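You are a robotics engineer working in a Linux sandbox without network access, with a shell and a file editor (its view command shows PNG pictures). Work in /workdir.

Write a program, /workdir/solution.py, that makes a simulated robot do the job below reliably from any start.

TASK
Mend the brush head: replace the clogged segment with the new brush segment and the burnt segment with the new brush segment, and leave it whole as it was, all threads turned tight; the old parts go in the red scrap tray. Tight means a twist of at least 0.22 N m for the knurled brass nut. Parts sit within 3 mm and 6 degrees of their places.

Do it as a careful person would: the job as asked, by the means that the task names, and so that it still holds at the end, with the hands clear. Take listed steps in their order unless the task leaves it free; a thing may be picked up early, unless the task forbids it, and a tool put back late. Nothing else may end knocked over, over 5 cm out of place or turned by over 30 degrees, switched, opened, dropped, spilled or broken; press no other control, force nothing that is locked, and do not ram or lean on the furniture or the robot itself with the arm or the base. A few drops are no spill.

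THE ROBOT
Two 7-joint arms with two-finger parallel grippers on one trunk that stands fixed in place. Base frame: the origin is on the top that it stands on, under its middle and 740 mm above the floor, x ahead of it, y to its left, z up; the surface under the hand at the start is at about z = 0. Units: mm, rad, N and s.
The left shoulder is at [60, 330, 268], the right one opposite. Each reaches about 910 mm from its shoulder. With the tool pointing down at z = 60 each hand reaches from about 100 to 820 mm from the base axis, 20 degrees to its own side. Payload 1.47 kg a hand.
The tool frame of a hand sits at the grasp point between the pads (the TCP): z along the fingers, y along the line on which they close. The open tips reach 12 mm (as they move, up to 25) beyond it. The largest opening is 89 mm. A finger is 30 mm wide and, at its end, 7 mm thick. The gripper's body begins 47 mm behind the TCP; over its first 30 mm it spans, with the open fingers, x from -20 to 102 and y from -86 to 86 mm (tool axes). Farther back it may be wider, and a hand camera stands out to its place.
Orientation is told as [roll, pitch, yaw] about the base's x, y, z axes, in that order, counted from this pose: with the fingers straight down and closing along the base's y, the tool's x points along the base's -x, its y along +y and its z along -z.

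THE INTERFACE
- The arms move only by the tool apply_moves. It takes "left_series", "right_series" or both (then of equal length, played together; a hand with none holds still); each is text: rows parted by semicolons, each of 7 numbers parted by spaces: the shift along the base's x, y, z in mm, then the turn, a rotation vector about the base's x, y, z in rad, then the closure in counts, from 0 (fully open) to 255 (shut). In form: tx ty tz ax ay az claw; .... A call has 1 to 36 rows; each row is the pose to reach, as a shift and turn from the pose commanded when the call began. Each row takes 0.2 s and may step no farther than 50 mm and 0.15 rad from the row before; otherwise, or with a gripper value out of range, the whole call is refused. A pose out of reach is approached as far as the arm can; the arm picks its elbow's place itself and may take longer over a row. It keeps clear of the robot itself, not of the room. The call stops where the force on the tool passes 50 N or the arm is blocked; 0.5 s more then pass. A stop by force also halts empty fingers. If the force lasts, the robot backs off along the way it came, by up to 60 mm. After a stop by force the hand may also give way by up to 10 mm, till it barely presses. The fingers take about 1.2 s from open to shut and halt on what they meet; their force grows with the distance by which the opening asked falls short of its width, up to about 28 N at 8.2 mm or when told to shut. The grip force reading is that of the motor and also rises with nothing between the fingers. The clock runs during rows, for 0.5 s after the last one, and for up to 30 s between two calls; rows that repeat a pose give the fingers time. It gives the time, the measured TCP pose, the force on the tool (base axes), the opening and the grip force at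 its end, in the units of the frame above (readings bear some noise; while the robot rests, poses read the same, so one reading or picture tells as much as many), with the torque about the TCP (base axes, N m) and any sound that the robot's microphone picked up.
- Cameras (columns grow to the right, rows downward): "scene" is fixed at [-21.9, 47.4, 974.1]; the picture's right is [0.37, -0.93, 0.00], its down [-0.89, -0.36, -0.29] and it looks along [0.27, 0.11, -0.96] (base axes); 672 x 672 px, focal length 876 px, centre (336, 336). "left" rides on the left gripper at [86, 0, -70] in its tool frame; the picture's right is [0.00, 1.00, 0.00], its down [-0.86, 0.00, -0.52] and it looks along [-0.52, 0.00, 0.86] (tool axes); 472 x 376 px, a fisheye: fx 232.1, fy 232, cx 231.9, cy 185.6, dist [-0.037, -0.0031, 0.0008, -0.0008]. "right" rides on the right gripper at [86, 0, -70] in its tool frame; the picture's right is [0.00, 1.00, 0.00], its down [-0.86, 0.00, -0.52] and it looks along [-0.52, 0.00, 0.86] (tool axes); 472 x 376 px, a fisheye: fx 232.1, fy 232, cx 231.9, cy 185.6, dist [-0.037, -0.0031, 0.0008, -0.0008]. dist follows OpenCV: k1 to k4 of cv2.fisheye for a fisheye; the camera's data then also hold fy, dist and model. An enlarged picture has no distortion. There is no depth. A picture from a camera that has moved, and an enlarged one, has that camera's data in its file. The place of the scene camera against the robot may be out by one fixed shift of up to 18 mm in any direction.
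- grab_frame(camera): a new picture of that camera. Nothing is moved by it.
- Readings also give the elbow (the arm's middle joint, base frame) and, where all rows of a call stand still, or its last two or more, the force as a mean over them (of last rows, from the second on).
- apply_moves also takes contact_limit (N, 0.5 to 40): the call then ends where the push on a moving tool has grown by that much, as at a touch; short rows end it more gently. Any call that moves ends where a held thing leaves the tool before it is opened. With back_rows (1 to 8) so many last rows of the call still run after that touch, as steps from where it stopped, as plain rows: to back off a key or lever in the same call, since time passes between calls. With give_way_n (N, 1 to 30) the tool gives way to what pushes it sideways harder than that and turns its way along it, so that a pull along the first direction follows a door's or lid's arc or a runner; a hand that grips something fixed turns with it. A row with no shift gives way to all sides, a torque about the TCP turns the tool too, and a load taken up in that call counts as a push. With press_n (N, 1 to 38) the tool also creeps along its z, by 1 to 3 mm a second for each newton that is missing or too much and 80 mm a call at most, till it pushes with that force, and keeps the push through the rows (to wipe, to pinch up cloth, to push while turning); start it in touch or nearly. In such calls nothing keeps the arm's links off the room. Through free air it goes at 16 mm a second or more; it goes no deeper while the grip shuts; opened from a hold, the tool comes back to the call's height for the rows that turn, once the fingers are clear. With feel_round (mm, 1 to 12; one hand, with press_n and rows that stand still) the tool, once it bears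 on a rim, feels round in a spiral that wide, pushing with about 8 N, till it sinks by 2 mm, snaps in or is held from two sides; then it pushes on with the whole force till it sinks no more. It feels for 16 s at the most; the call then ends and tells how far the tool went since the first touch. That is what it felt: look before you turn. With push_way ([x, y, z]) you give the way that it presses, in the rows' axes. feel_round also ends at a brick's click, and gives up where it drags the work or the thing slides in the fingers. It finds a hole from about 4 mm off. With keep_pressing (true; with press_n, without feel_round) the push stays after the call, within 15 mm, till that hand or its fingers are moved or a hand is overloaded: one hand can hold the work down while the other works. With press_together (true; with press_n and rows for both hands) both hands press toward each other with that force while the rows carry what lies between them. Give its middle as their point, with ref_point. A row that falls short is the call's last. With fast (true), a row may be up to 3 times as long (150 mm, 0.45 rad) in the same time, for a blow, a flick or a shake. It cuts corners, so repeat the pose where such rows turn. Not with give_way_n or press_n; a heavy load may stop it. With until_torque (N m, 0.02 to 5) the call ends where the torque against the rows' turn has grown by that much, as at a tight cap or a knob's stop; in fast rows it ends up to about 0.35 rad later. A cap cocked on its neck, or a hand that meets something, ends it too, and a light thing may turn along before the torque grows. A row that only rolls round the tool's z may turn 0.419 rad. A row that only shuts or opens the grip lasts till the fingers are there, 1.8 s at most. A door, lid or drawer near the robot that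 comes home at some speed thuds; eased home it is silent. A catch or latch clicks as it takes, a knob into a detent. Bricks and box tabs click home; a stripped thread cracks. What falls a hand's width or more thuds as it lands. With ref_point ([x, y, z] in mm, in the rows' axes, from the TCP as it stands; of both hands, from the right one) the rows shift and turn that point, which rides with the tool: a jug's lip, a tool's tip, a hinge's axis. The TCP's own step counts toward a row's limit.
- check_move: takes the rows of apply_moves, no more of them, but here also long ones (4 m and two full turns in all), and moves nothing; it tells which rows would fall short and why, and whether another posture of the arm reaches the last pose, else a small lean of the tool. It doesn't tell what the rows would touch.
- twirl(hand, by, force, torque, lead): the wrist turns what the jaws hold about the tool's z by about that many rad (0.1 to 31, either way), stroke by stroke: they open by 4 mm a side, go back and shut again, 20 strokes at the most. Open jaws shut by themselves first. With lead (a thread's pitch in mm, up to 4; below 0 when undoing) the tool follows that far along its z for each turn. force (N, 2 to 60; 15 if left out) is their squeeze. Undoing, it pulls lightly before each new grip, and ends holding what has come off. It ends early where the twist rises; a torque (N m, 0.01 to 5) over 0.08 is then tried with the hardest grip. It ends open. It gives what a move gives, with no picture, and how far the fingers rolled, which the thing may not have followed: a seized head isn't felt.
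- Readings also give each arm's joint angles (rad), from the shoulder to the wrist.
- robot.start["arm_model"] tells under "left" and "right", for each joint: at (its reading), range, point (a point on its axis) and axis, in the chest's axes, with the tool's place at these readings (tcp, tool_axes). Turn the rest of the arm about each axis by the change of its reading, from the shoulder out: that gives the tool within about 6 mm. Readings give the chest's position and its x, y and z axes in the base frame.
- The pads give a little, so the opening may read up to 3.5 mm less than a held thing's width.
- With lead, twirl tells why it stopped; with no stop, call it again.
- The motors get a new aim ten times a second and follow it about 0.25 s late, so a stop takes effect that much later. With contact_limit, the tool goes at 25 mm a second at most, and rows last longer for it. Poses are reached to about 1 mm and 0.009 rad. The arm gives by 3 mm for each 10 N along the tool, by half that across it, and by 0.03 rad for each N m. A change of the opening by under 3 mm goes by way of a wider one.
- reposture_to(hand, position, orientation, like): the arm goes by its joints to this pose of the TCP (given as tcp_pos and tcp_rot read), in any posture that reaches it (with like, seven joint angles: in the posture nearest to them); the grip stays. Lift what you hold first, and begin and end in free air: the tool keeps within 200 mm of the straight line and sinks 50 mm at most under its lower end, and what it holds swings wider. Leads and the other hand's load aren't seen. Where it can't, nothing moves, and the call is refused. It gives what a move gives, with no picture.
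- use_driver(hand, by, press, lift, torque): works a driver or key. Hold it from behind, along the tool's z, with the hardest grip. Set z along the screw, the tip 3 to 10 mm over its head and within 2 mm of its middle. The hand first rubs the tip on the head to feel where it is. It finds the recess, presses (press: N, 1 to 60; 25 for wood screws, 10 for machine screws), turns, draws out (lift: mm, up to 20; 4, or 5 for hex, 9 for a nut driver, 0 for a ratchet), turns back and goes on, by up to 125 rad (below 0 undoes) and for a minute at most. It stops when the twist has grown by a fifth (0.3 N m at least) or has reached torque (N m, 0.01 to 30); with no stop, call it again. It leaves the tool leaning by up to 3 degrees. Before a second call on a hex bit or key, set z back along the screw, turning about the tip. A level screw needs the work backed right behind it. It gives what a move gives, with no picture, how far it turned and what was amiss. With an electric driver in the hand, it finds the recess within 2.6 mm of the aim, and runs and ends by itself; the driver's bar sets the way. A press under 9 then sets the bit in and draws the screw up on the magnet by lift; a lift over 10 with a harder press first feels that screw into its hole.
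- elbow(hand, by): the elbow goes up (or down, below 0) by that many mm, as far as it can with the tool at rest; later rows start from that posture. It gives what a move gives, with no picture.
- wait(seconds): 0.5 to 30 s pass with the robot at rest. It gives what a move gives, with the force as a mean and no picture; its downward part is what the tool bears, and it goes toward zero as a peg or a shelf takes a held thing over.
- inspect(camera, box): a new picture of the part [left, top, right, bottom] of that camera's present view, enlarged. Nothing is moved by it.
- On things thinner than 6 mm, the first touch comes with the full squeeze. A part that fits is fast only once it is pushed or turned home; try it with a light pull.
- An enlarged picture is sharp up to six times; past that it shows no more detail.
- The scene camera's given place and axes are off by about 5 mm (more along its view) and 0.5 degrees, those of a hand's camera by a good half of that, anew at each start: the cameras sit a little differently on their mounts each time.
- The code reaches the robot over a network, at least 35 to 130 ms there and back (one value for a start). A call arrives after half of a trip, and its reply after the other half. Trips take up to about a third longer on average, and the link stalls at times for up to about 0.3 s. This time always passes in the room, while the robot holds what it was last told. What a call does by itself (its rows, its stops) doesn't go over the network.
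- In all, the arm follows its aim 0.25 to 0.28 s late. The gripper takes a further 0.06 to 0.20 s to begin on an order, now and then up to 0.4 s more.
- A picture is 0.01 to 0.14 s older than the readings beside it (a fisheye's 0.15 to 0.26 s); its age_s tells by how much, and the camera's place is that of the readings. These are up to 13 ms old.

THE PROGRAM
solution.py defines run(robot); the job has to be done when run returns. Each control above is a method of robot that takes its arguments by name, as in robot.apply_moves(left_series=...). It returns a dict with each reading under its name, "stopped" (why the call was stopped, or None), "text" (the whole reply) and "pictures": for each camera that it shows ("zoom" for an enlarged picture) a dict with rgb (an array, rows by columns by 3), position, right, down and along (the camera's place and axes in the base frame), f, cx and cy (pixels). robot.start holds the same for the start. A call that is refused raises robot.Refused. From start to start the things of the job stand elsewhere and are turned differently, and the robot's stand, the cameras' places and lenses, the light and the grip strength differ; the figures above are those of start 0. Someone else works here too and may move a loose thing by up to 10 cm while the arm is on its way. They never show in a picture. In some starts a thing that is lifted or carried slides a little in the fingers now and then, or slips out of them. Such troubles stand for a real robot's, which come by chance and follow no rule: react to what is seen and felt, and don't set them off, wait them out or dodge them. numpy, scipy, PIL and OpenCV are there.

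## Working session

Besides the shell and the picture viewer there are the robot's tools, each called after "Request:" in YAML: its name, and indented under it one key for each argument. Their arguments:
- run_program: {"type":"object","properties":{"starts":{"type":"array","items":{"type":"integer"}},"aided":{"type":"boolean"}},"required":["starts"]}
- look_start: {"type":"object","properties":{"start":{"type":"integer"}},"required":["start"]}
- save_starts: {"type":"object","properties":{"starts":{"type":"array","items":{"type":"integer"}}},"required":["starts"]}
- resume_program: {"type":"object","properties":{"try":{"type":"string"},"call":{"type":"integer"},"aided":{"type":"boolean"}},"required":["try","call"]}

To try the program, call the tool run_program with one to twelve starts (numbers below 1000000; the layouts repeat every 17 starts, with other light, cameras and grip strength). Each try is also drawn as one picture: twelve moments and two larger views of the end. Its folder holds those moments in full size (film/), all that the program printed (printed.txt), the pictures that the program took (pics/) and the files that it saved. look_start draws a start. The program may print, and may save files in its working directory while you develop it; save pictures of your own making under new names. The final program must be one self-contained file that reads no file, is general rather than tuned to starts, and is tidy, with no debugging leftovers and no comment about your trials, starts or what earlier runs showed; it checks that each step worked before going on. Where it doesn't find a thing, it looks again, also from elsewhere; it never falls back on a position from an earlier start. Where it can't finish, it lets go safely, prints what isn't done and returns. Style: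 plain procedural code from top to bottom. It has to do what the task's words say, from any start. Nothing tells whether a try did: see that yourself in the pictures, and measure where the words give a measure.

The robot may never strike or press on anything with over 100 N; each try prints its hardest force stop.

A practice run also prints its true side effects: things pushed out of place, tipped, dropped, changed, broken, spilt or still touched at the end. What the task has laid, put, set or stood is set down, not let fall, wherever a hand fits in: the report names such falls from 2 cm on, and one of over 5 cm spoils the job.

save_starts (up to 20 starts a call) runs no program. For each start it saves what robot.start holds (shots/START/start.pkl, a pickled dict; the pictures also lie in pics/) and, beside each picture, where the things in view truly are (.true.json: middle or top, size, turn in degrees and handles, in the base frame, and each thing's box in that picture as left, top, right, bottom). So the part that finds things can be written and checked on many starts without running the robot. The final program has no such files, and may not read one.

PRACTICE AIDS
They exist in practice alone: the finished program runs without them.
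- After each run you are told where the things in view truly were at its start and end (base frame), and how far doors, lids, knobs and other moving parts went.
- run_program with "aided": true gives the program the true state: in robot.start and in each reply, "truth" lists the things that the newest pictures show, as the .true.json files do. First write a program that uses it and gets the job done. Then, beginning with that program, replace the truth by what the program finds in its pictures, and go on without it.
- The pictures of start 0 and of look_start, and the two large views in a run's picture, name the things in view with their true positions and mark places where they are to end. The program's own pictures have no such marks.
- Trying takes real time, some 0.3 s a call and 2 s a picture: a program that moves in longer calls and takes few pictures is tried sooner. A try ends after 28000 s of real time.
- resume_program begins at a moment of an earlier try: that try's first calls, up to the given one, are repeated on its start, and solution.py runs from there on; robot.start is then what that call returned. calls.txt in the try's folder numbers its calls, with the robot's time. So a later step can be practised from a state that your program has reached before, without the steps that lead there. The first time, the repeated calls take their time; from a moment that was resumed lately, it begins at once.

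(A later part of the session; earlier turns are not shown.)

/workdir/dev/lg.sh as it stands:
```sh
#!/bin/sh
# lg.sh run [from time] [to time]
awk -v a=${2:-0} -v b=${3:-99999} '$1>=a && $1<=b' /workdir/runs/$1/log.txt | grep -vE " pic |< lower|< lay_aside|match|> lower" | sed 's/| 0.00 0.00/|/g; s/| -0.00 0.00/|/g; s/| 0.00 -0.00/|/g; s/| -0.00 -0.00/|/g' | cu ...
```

```bash
cd /workdir/dev; W=200 ./lg.sh 056_start7003 130 420 | grep -vE "fit_edges" | grep -E "FORCED|REPLY|!|go_to_best|take_turn" | head -50; echo; W=260 ./lg.sh 056_start7005 130 300 | grep -vE "fit_edges" | awk '{k=$2$3$4$5$6; c[k]++; if(c[k]<=3) print}' | head -70
```

```text
  140  FORCED DROP brass nut [416.0 251.3 162.0 | 4.80] r 121.59
  140  REPLY apply_moves {} stopped= None | heard: thud
  142  ! go_to_best Dropped dev drop
  142 ! lay_aside Dropped dev drop
  142  REPLY wait {'seconds': 1.0} stopped= None | heard: thud, thud
  143  REPLY apply_moves {} stopped= None | heard: thud, thud
  167   go_to_best 24 -> [416.5 250.6 170.0 | 0.55] wrist -2.4 span 365
  178   go_to_best 24 -> [476.0 287.4 260.0 | 3.70] wrist 0.7 span 418
  184   go_to_best 24 -> [379.8 310.2 380.0 | 5.27] wrist 2.2 span 320
  194   go_to_best 24 -> [453.2 191.0 380.0 | 8.41] wrist -0.7 span 417
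  202   go_to_best 24 -> [455.0 346.5 170.0 | 4.48] wrist 1.3 span 395
  206   go_to_best 24 -> [287.0 279.4 170.0 | 5.26] wrist 2.3 span 233
  221   go_to_best 24 -> [253.4 7.7 170.0 | 6.84] wrist -1.6 span 376
  225   go_to_best 24 -> [414.8 -84.0 170.0 | 1.34] wrist -0.9 span 545
  230   go_to_best 24 -> [645.7 69.7 170.0 | 2.91] wrist 0.2 span 641
  234   go_to_best 24 -> [616.6 254.6 170.0 | 3.69] wrist 0.7 span 562
  234  > take_turn right
  246   go_to_best 24 -> [416.5 250.6 170.0 | 3.24] wrist -0.9 span 681
  250   go_to_best 3 -> [525.2 162.4 260.0 | 8.74] wrist -1.5 span 677
  250   go_to_best 3 -> None 
  250   go_to_best 3 -> None 
  261   go_to_best 24 -> [314.0 298.5 170.0 | 5.60] wrist 1.3 span 678
  264   go_to_best 24 -> [251.7 248.4 170.0 | 5.60] wrist 1.2 span 609
  267   go_to_best 24 -> [233.4 66.6 170.0 | 6.39] wrist 2.1 span 433
  282   go_to_best 24 -> [461.6 -87.1 170.0 | 7.96] wrist -2.0 span 469
  285   go_to_best 24 -> [524.1 -37.0 170.0 | 1.68] wrist -2.0 span 549
  288   go_to_best 24 -> [606.2 93.3 170.0 | 2.46] wrist -1.3 span 691
  288  > take_turn left
  303   go_to_best 24 -> [282.7 209.5 170.0 | 6.58] wrist -2.3 span 253
  314   go_to_best 24 -> [483.4 271.2 260.0 | 3.44] wrist 0.4 span 427
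  319   go_to_best 24 -> [395.9 317.5 380.0 | 5.01] wrist 1.9 span 336
  319   go_to_best 24 -> None 
  330   go_to_best 24 -> [437.0 183.7 380.0 | 8.15] wrist -0.9 span 404
  338   go_to_best 24 -> [488.2 334.0 170.0 | 4.23] wrist 1.1 span 428
  342   go_to_best 24 -> [319.3 294.0 170.0 | 5.01] wrist 2.0 span 262
  357   go_to_best 24 -> [238.8 40.0 170.0 | 6.58] wrist -1.8 span 341
  361   go_to_best 24 -> [381.7 -71.6 170.0 | 1.08] wrist -1.2 span 515
  366   go_to_best 24 -> [633.3 36.8 170.0 | 2.65] wrist -0.0 span 644
  370   go_to_best 24 -> [631.1 222.6 170.0 | 3.44] wrist 0.5 span 581
  370 ! pick_from_bench HemmedIn the brass nut could not be found and picked up
  374   go_to_best 80 -> [435.0 131.2 97.9 | 2.75] wrist 0.1 span 424
  386   go_to_best 96 -> [307.0 51.2 25.9 | 2.75] wrist 0.5 span 372
  400   go_to_best 80 -> [435.0 131.2 83.8 | 2.75] wrist 0.1 span 424
  415   go_to_best 96 -> [355.0 347.2 29.8 | -3.01] wrist 0.1 span 295

  134  close_on brass nut True op 33.40 [434.3 130.8 113.6 | 0.00 -0.01 0.15] wrist -2.50
  138  turn_nut 5.00 -> None z 89.55 tq 0.00 F [-0.4, -0.1, -1.0] wrist 2.50
  139  feel 120.55 6.00 -> False z 120.30 F [1.1, 0.9, -1.2] op 33.40
  139 > lay_aside brass nut left
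  144  go_to_best 96 -> [362.3 267.1 26.0 | -1.57] wrist 1.8 span 309
  148   FORCED DROP brass nut [362.2 267.4 53.8 | 4.71] r 154.22
  149   ! feel Dropped dev drop
  149  ! lower Dropped dev drop
  149 ! lay_aside Dropped dev drop
  149 > go_after brass nut
  152  > look_on_head brass nut
  173   find_on_head brass nut None ()
  173 > pick_from_bench brass nut left
  173  > search brass nut
  177   go_to_best 24 -> [362.8 266.4 170.0 | 0.55] wrist -2.4 span 309
  177   locate brass nut True [363.1 266.3 0.0 | 0.00] 
  177  < search True
  186  go_to_best 80 -> [363.1 266.3 26.0 | 3.14] wrist 0.2 span 310
  190  locate brass nut True [363.5 266.6 0.0 | 0.00] 
  195  feel 26.50 5.00 8 -> False z 25.30 F [0.0, 0.5, -0.6] op 45.50
  198  close_on brass nut True op 33.40 [363.5 266.7 26.3 | -3.14] wrist 0.21
  198 > lay_aside brass nut left
  202  FORCED DROP brass nut [363.0 265.5 162.2 | 3.14] r 152.16
  202  REPLY apply_moves {} stopped= None | heard: thud
  203  ! go_to_best Dropped dev drop
  203 ! lay_aside Dropped dev drop
  203 > go_after brass nut
  206  > look_on_head brass nut
  228   find_on_head brass nut None ()
  228 > pick_from_bench brass nut left
  228  > search brass nut
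  232   go_to_best 24 -> [362.4 265.7 170.0 | 0.55] wrist -2.4 span 309
  232   locate brass nut True [364.1 187.7 0.0 | 0.00] 
  232  < search True
  247  go_to_best 80 -> [356.3 195.5 26.0 | -0.79] wrist 2.8 span 325
  251  locate brass nut True [363.2 188.0 0.0 | 0.00] 
  254  feel 26.50 5.00 8 -> True z 76.20 F [-0.3, -1.4, 1.5] op 39.80
  254  > search brass nut
  262   go_to_best 24 -> [363.2 328.0 170.0 | 11.00] wrist 1.6 span 303
  262   locate brass nut True [363.8 188.8 0.0 | 0.00] 
  262  < search True
  266  go_to_best 80 -> [356.1 196.6 26.0 | -0.79] wrist 2.8 span 325
  269  locate brass nut True [363.2 188.2 0.0 | 0.00] 
  273  feel 26.50 5.00 8 -> True z 76.10 F [0.1, 0.4, 0.2] op 40.20
  281   go_to_best 24 -> [363.3 328.2 170.0 | 10.99] wrist 1.6 span 303
  281   locate brass nut True [364.0 188.4 0.0 | 0.00] 
  281 ! pick_from_bench HemmedIn the brass nut could not be found and picked up
  281 > clear_way brass nut
  281  > pull_clear brass nut
  285   go_to_best 49 -> [322.2 222.6 29.3 | 0.00 -0.38 5.60] wrist 2.8 span 283
  294   feel 29.26 5.00 8 -> False z 29.10 F [-0.1, -0.5, 0.3] op 50.10
  298   slide [359.4 192.2 29.3 | 0.00 -0.38 5.60] -> [359.1 192.9 29.6 | 0.00 -0.38 -0.69] r 97.34 F [-1.3, 0.8, 0.1] op 50.10
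```

View /workdir/runs/056_start7003/film.png

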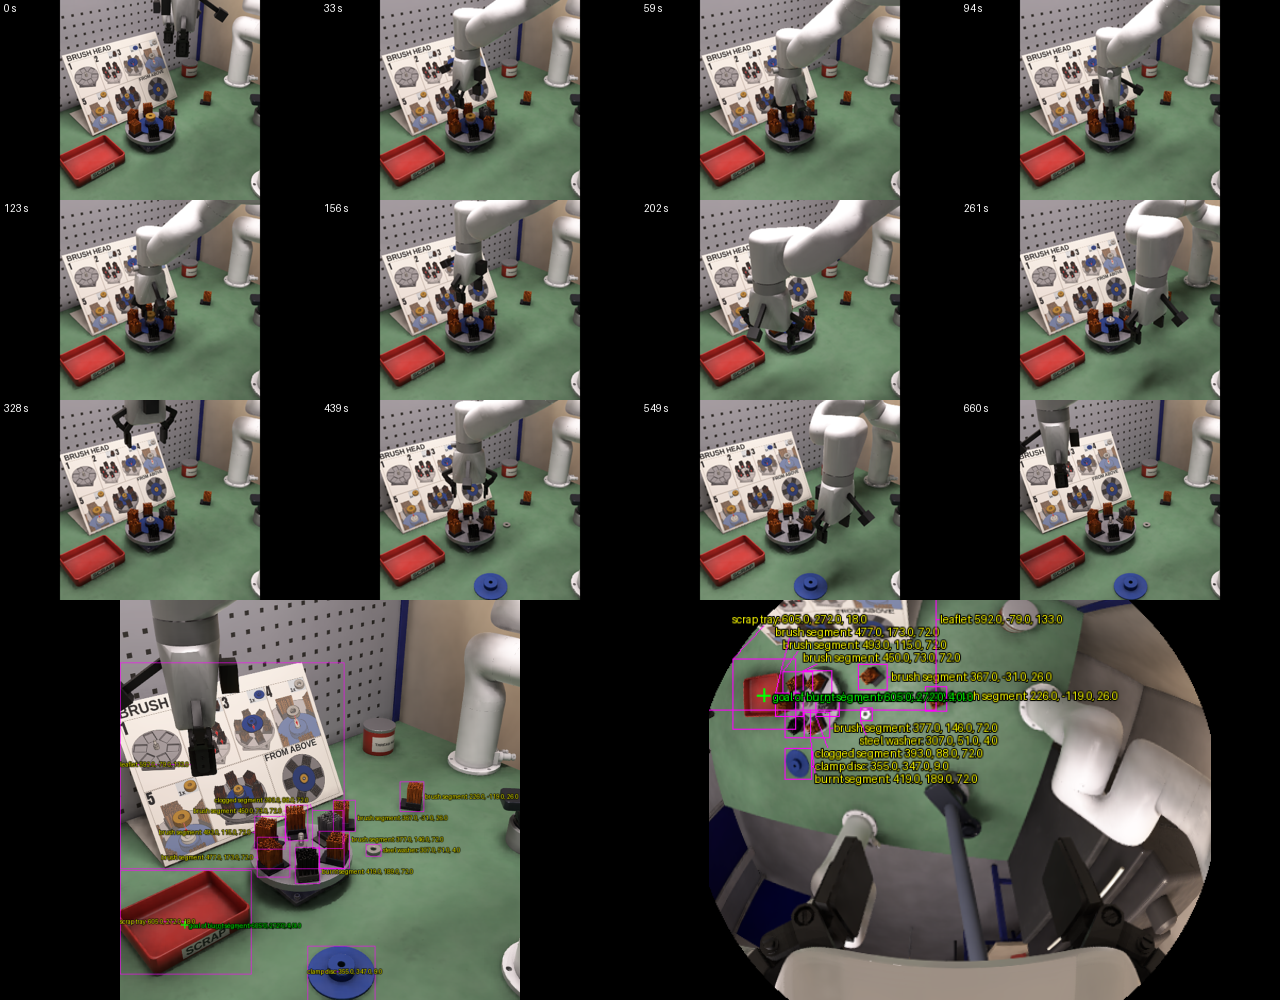

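```bash
cd /workdir/dev; W=420 ./lg.sh 056_start7005 298 350 | grep -vE "fit_edges" | head -14;  W=300 ./lg.sh 056_start7005 340 350 | tail -5; echo; grep -E "REPLY.*out of reach|OutOfReach|cannot reach" ../runs/056_start7002/log.txt | cut -c1-330 | head -5
```

```text
  298   slide [359.4 192.2 29.3 | 0.00 -0.38 5.60] -> [359.1 192.9 29.6 | 0.00 -0.38 -0.69] r 97.34 F [-1.3, 0.8, 0.1] op 50.10
  304   slide [322.2 222.6 29.3 | 0.00 -0.38 5.60] -> [322.5 222.3 29.2 | 0.00 -0.38 -0.69] r 144.28 F [1.3, 0.2, -0.6] op 33.60
  305   REPLY apply_moves {} stopped= None | 
  306   REPLY apply_moves {} stopped= None | 
  308  ! pull_clear OutOfReach the left hand cannot reach where it has to go
  308 ! clear_way OutOfReach the left hand cannot reach where it has to go
  308 > take_turn left
  309  REPLY apply_moves {} stopped= None | 
  310  REPLY apply_moves {} stopped= None | 
  311 ! take_turn OutOfReach the left hand cannot reach where it has to go
  311 > take_turn left
  312  REPLY apply_moves {} stopped= None | 
  313  REPLY apply_moves {} stopped= None | 
  314 ! take_turn OutOfReach the left hand cannot reach where it has to go
  340  REPLY apply_moves {} stopped= None | 
  342  REPLY apply_moves {} stopped= None | 
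  343 ! take_turn OutOfReach the left hand cannot reach where it has to go
  343 > stand_back
  345  REPLY apply_moves {} stopped= stopped in row 3 (left hand): the arm was blocked (arm near the robot's body); the commanded pose is now the measured one | stops so far: 1

  299   ! let_go OutOfReach the right hand cannot reach where it has to go
  299  ! lower OutOfReach the right hand cannot reach where it has to go
  299 ! lay_aside OutOfReach the right hand cannot reach where it has to go
```

```bash
cd /workdir; ls; ls dev; wc -l dev/head.py dev/motion.py dev/vision.py dev/find.py dev/plan.py dev/job.py; cat dev/build.sh; cat dev/head.py dev/motion.py
```

```text
dev
pics
runs
shots
solution.py
start0
summ.py
bak1
bak2
bak3
bak4
base.py
build.sh
clean.py
collect.py
crop.py
debug.py
drops.py
e1.py
e2.py
e3.py
e4.py
exp1.py
exp2.py
exp3.py
exp4.py
exp5.py
exp6.py
exp7.py
exp8.py
exp9.py
expa.py
expb.py
find.py
head.py
job.py
lay.py
lg.sh
mont.py
motion.py
motion_old.py
off.py
parts.py
pk.py
plan.py
plans.txt
show.sh
skel.py
studstat.py
sub.py
sum.sh
t.py
t10.py
t11.py
t12.py
t13.py
t14.py
t2.py
t3.py
t4.py
t5.py
t6.py
t7.py
t8.py
t9.py
vision.py
  177 dev/head.py
  212 dev/motion.py
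  252 dev/vision.py
  175 dev/find.py
  158 dev/plan.py
  765 dev/job.py
 1739 total
#!/bin/sh
# build.sh [extra files]: joins the pieces into solution.py
cd /workdir/dev && cat head.py motion.py vision.py find.py plan.py job.py > /workdir/dev/clean.py && cat clean.py "$@" > /workdir/solution.py && python3 -m py_compile /workdir/solution.py && rm -rf /workdir/__pycache__
"""Mend the brush head.

The nut, the washer and the clamp disc come off and are laid aside; the clogged and the burnt segment are
changed for the two spare ones and go into the scrap tray; disc, washer and nut go back, and the nut is turned
tight. A pose is [x, y, z, roll, pitch, yaw] in the base frame; a part's pose is that of the middle of its
underside (for a segment: under its bristles, with x pointing from toe to heel).
"""
import warnings
from functools import lru_cache
from itertools import product

import cv2
import numpy as np
from scipy.ndimage import distance_transform_edt, gaussian_filter1d
from scipy.optimize import least_squares
from scipy.spatial.transform import Rotation

warnings.filterwarnings("ignore", "Gimbal lock")
state = {}


class Trouble(Exception):
    """A step cannot be finished."""


class Dropped(Trouble):
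    """The part at work has slipped out of the hand, or is not where it was let go."""


class HemmedIn(Trouble):
    """A loose part is not to be seen, or the fingers cannot get at it."""


class OutOfReach(Trouble):
    """The arm cannot get there from its present posture."""


# ---------------------------------------------------------------- geometry
def wrap(angle):
    return (angle + np.pi) % (2 * np.pi) - np.pi


def unit(angle):
    return np.array([np.cos(angle), np.sin(angle)])


def gap(a, b):
    return np.linalg.norm(np.asarray(a[:2]) - b[:2])


def at(xy, z, yaw=0.0, pitch=0.0):
    return np.array([xy[0], xy[1], z, 0.0, pitch, yaw])


def at_height(pose, z):
    return np.r_[pose[:2], z, pose[3:]]


def turn_of(angles):
    return Rotation.from_euler("xyz", angles).as_matrix()


def frame(pose):
    return np.r_[np.c_[turn_of(pose[3:]), pose[:3]], [[0, 0, 0, 1]]]


def pose_of(matrix):
    return np.r_[matrix[:3, 3], Rotation.from_matrix(matrix[:3, :3]).as_euler("xyz")]


def placed(points, pose):
    return points @ turn_of(pose[3:]).T + pose[:3]


def ring(radius, *heights):
    return np.array([[*radius * unit(a), z] for z in heights for a in np.arange(72) * np.pi / 36])


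def brick(x0, x1, y0, y1, *heights):
    return np.array([[x, y, z] for x in (x0, x1) for y in (y0, y1) for z in heights], float)


# ---------------------------------------------------------------- the parts (mm)
NUT, BOSS = np.r_[ring(17, 5, 15), ring(16, 4, 16)], ring(11, 0, 4)
WASHER, WASHER_FACE = np.r_[ring(14, 0.6, 7.4), ring(13.4, 0, 8)], ring(13.8, 7.6)
DISC, HUB = ring(48.4, 2.2, 4.7), ring(20, 0, 18)
FOOT, BLOCK = brick(-28, 16, -17, 17, 1, 8), brick(-16, 16, -17, 17, 8, 18)
BRISTLES, WORN_BRISTLES = brick(-15.5, 15.5, -15.5, 15.5, 18, 52), brick(-14, 14, -15.5, 15.5, 18, 49)
TRAY = np.r_[brick(-85, 85, -65, 65, 35), brick(-77, 77, -57, 57, 0)]
PLATTER_TOP, POCKET_FLOOR, STUD_TOP, BRISTLE_TOP, TRAY_FLOOR, TRAY_TOP = 52.0, 46.0, 89.0, 99.0, 4.0, 35.0
PLATTER_RADIUS, POCKET_RADIUS, THREAD_PITCH, TIGHT_TWIST = 88.6, 66.0, 1.5, 0.22
PLATTER, STUD = ring(PLATTER_RADIUS, PLATTER_TOP), ring(6, PLATTER_TOP, STUD_TOP)
WHOLE_HEAD = np.r_[ring(PLATTER_RADIUS + 1, 42, PLATTER_TOP), ring(82, BRISTLE_TOP)]
POCKET = brick(-29.5, 17.5, -18.5, 18.5, PLATTER_TOP)

# pieces: convex solids with their colours; outline: the solid whose edges are fitted, the shade they show in and its
# colour; mirrors: the share of its height that takes on the colour of what it lies on; width: between the pads;
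# hold: the TCP over its underside; home: its underside's height on the head.
ROUND = {"round": True, "worn": False, "mirrors": 0.0}
SEGMENT = {"round": False, "mirrors": 0.0, "radius": 33, "top": 53, "width": 32, "hold": 47.0, "home": POCKET_FLOOR}
WORN = {**SEGMENT, "worn": True, "pieces": [(WORN_BRISTLES, "grey"), (BLOCK, "grey"), (FOOT, "grey")]}
KINDS = {
    "brass nut": {**ROUND, "pieces": [(NUT, "brass"), (BOSS, "brass")], "outline": (NUT, "redness", "brass"),
                  "radius": 17, "top": 16, "width": 33, "hold": 26.0, "home": 80.0},
    "washer": {**ROUND, "pieces": [(WASHER, "grey")], "outline": (WASHER_FACE, "brightness", "grey"), "mirrors": 0.65,
               "radius": 14, "top": 8, "width": 28, "hold": 25.9, "home": 72.0},
    "clamp disc": {**ROUND, "pieces": [(DISC, "blue"), (HUB, "blue")], "outline": (DISC, "blueness", "blue"),
                   "radius": 49, "top": 18, "width": 39, "hold": 29.8, "home": 54.0},
    "good segment": {**SEGMENT, "worn": False, "pieces": [(BRISTLES, "orange"), (BLOCK, "dark"), (FOOT, "dark")]},
    "clogged segment": WORN,
    "burnt segment": WORN,
}


def new_part(name, pose, place):
    """place is "head" (in its seat), "astray" (loose on the head), "bench", "hand" or "tray".

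    "known" says whether the pose is good enough to grip by, "fallen" whether it may lie any way up; "scores" adds
    up how well each way fitted since it was last touched, and "spoilt" lists the grips that have failed since."""
    part = {**KINDS[name], "name": name, "pose": pose, "seat": pose.copy() if place == "head" else None,
            "place": place, "known": place == "head", "fallen": False, "rest": np.eye(4), "scores": 0.0, "spoilt": []}
    state["parts"].append(part)
    return part


def pocket_pose(index):
    yaw = state["head"][5] + index * np.pi / 3
    return at(state["head"][:2] + POCKET_RADIUS * unit(yaw), POCKET_FLOOR, yaw)


def corners_of(part):
    return np.concatenate([solid for solid, _ in part["pieces"]])


def middle_of(part, pose):
    return placed(np.array([0, 0, 0.56 * part["top"]]), pose)


def outward(xy):
    x, y = xy[:2] - state["head"][:2]
    return np.arctan2(y, x)


def under_rim(part):
    """How far a part on the bench reaches in under the platter."""
    return PLATTER_RADIUS - min(gap(corner, state["head"]) for corner in placed(corners_of(part), part["pose"]))


def is_nut(part):
    return part["name"] == "brass nut"


def is_small(part):
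    return part["radius"] < 20


def upright(part):
    return turn_of(part["pose"][3:])[2, 2] > 0.9


def finger_solids(opening):
    """What the fingers and their links may hide, in the frame of a hand's pose."""
    return [brick(-15, 15, side * opening / 2, side * (opening / 2 + thickness), low, high)
            for side in (-1, 1) for thickness, low, high in ((8, -24.5, 0), (16, -6, 20), (40, 20, 50))]


@lru_cache
def hand_points(opening):
    """Points on fingers and links, under the camera (at -x) and round the wrist, in the frame of a hand's pose."""
    backs = {6: (7.5, 15, 21, 32), 15: (7.5, 7.5, 12, 32)}
    fingers = [[x, side * (opening / 2 + out), z] for x in (-15, -6, 6, 15) for side in (-1, 1)
               for z in np.linspace(-24.5, 31.5, 9) for out in (0, np.interp(z, (-24.5, -14, 14, 31), backs[abs(x)]))]
    links = [[x, share * (70 + 0.18 * opening), 47] for x in (-15, 15) for share in np.linspace(-1, 1, 9)]
    camera = [[x, y, 47] for x in np.linspace(-102, 20, 9) for y in np.linspace(-22, 22, 4)]
    return np.r_[fingers, links, camera, ring(44, 77)[::3], ring(55, 150, 270)[::4]]


# ---------------------------------------------------------------- moving the hand at work
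SHOULDER = {"left": np.array([60.0, 330.0]), "right": np.array([60.0, -330.0])}
OTHER = {"left": "right", "right": "left"}
MIRROR = {"left": 1.0, "right": -1.0}
FULL_OPENING, NEAR_REACH, FAR_REACH, TRAVEL_HEIGHT, WRIST_RANGE = 89.0, 205.0, 695.0, 162.0, 2.5


def reading(name):
    return np.array(state["reply"][f"{state['hand']}_{name}"], float)


def measured():
    return np.r_[reading("tcp_pos"), reading("tcp_rot")]


def aim():
    return state["aim"][state["hand"]]


def set_aim(pose):
    state["aim"][state["hand"]] = np.array(pose, float)


def bearing(xy, hand=None):
    x, y = xy[:2] - SHOULDER[hand or state["hand"]]
    return np.arctan2(y, x)


def span(xy, hand=None):
    return gap(xy, SHOULDER[hand or state["hand"]])


def wrist(pose, hand=None):
    """The last joint's angle at a pose; 0 has the camera on the side away from the shoulder."""
    return wrap(pose[5] - bearing(pose, hand) + np.pi)


def with_wrist(xy, z, angle):
    return at(xy, z, bearing(xy) + np.pi + angle)


def series(poses):
    rows, last = [], np.zeros(3)
    for pose in poses:
        turn = Rotation.from_matrix(turn_of(pose[3:]) @ turn_of(aim()[3:]).T).as_rotvec()
        axis = turn / max(np.linalg.norm(turn), 1e-9)
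        last = turn + 2 * np.pi * round((last - turn) @ axis / (2 * np.pi)) * axis
        numbers = " ".join(f"{v:.4f}" for v in np.r_[pose[:3] - aim()[:3], last])
        rows.append(f"{numbers} {state['claw'][state['hand']]}")
    return {f"{state['hand']}_series": "; ".join(rows)}


def pause(seconds=0.5):
    state["reply"] = state["robot"].wait(seconds=seconds)


def play(poses, **options):
    """Send the hand through the poses; returns why it stopped early, or None."""
    while len(poses):
        origin, batch, poses = aim(), poses[:36], poses[36:]
        state["reply"] = state["robot"].apply_moves(**series(batch), **options)
        stop = state["reply"]["stopped"] or ("out of reach" if "out of reach" in state["reply"]["text"] else None)
        if stop and "contact_limit" in options:
            set_aim(at_height(origin, measured()[2]))
        else:
            set_aim(measured() if stop or "press_n" in options else batch[-1])
        if state["held"] and (reading("opening") < state["held"]["pinch"] - 8 or "left the" in (stop or "")):
            name, state["held"] = state["held"]["name"], None
            raise Dropped(f"the {name} slipped out of the fingers")
        if stop:
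            return stop
    return None


def path(start, goal, shares):
    """Poses between two poses, round the arm's own foot and within the wrist's range."""
    first, last = wrist(start), wrist(goal)
    if start is aim():
        joint = MIRROR[state["hand"]] * reading("joint angles")[6]
        first = joint + wrap(first - joint)
    if abs(last) > 2.9 and abs(wrap(last - first)) < 0.5:
        last = first + wrap(last - first)
    change = goal - start
    change[5] = last - first + wrap(bearing(goal) - bearing(start))
    nearest = min(span(start), span(goal), 300.0)
    poses = [start + share * change for share in shares]
    for pose in poses:
        pose[:2] = SHOULDER[state["hand"]] + unit(bearing(pose)) * max(span(pose), nearest)
    return poses


def move(goal, step=22.0):
    """An eased move through free air."""
    for _ in range(2):
        rates = 30 * np.diff(path(aim(), goal, np.linspace(0, 1, 31)), axis=0)
        count = 3 + int(max(np.linalg.norm(rates[:, :3], axis=1).max() / step, np.linalg.norm(rates[0, 3:]) / 0.075))
        s = np.minimum(np.arange(1, count + 2) / count, 1)
        stop = play(path(aim(), goal, s ** 3 * (10 - 15 * s + 6 * s * s)))
        if stop is None:
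            drift = measured() - aim()
            return set_aim(aim() + 0.25 * np.r_[drift[:3], wrap(drift[3:])])
        if stop != "out of reach":
            raise Trouble(f"the {state['hand']} hand was stopped on its way: {stop}")
    raise OutOfReach(f"the {state['hand']} hand cannot reach where it has to go")


def move_z(z, step=22.0):
    move(at_height(aim(), z), step)


def rise():
    """Leave the way the hand came, up to the height at which it travels."""
    while state["way_out"]:
        move(state["way_out"].pop())
    if aim()[2] < TRAVEL_HEIGHT - 3:
        move_z(TRAVEL_HEIGHT, 14.0)


def climb(z):
    """Go high up, drawing the arm in or setting the hand upright if it is stretched or has the other arm over it."""
    rise()
    if aim()[2] < z - 3:
        routes = []
        for angles, radius in product((aim()[3:], (0, 0, aim()[5])), (500, 300)):
            top = np.r_[SHOULDER[state["hand"]] + unit(bearing(aim())) * min(span(aim()), radius), z, angles]
            routes.append([top] if radius == 500 else [at_height(top, aim()[2]), top])
        for waypoint in next(filter(reachable, routes), routes[-1]):
            move(waypoint)


def settle(goal, tolerance=0.8):
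    """Nudge the hand until it reads the place asked for, unless something is in its way."""
    for _ in range(8):
        error = goal[:3] - measured()[:3]
        if np.linalg.norm(error * [1, 1, 0.8]) < tolerance or np.linalg.norm(reading("ft_force")) > 8:
            break
        play([aim() + np.r_[0.6 * error, 0, 0, 0]])


def feel(z, limit=4.0, slow=np.inf):
    """Go straight up or down to z, slowly over the last `slow` mm; True if a touch ended the move."""
    way, left, poses = np.sign(z - aim()[2]), abs(z - aim()[2]), []
    while left > 0:
        left = max(0.0, left - (2.0 if left <= slow else 5.0))
        poses.append(at_height(aim(), z - way * left))
    return bool(play(poses, contact_limit=limit))


def slide(xy):
    """Go level to xy, or until the hand touches something."""
    poses = np.linspace(aim(), np.r_[xy[:2], aim()[2:]], 2 + int(gap(xy, aim()) / 3))
    play(poses[1:], contact_limit=6.0)
    set_aim(np.r_[measured()[:2], aim()[2:]])


def feel_round():
    """Slide the held part about under a light push until it sinks in."""
    play([aim()] * 3, press_n=10, feel_round=4)
    play([aim() + [0, 0, 2, 0, 0, 0]] * 2)


def jaws(opening):
    claw = int(round(255 * (1 - opening / FULL_OPENING)))
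    if claw != state["claw"][state["hand"]]:
        state["claw"][state["hand"]] = claw
        play([aim()] * 2)


def reachable(goals):
    poses, start = [], aim()
    for goal in goals:
        poses += path(start, goal, np.linspace(0, 1, 8)[1:])
        start = poses[-1]
    return "fall short" not in state["robot"].check_move(**series(poses))["text"]


def swing(direction, radius, z, joint=0.0):
    """Go by the joints to a pose with the elbow straight above the arm's line."""
    hand, robot = state["hand"], state["robot"]
    like = [-MIRROR[hand] * direction, -0.3, 0.0, 1.9, 0.0, 1.6, MIRROR[hand] * joint]
    goal = at(SHOULDER[hand] + radius * unit(direction), z, wrap(joint + direction - np.pi))
    order = {"hand": hand, "position": goal[:3].tolist(), "orientation": goal[3:].tolist(), "like": like}
    try:
        state["reply"] = robot.reposture_to(**order)
    except robot.Refused:
        robot.elbow(hand=hand, by=200)
        state["reply"] = robot.reposture_to(**order)
    set_aim(measured() if state["reply"]["stopped"] else goal)
    if state["reply"]["stopped"]:
        raise Trouble(f"the {hand} arm was stopped on its way: {state['reply']['stopped']}")


def take_turn(hand):
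    """Draw the other arm out of the way and bring this one over the bench."""
    head = state["head"]
    state["hand"] = OTHER[hand]
    climb(400)
    if span(head) < 290:
        swing(MIRROR[state["hand"]] * 2.77, 450, 400)
    else:
        swing(bearing(head), 220, 540, MIRROR[state["hand"]] * 1.5)
    state["hand"] = hand
    climb(400)
    swing(bearing(head), np.clip(span(head) - 60, 280, 500), 420, -np.pi / 2)


def use(hand):
    """Make this the hand at work; its arm is also posed anew if a slanted grip has left the wrist flipped over."""
    if state["hand"] != hand or reading("joint angles")[5] < 0:
        take_turn(hand)
```

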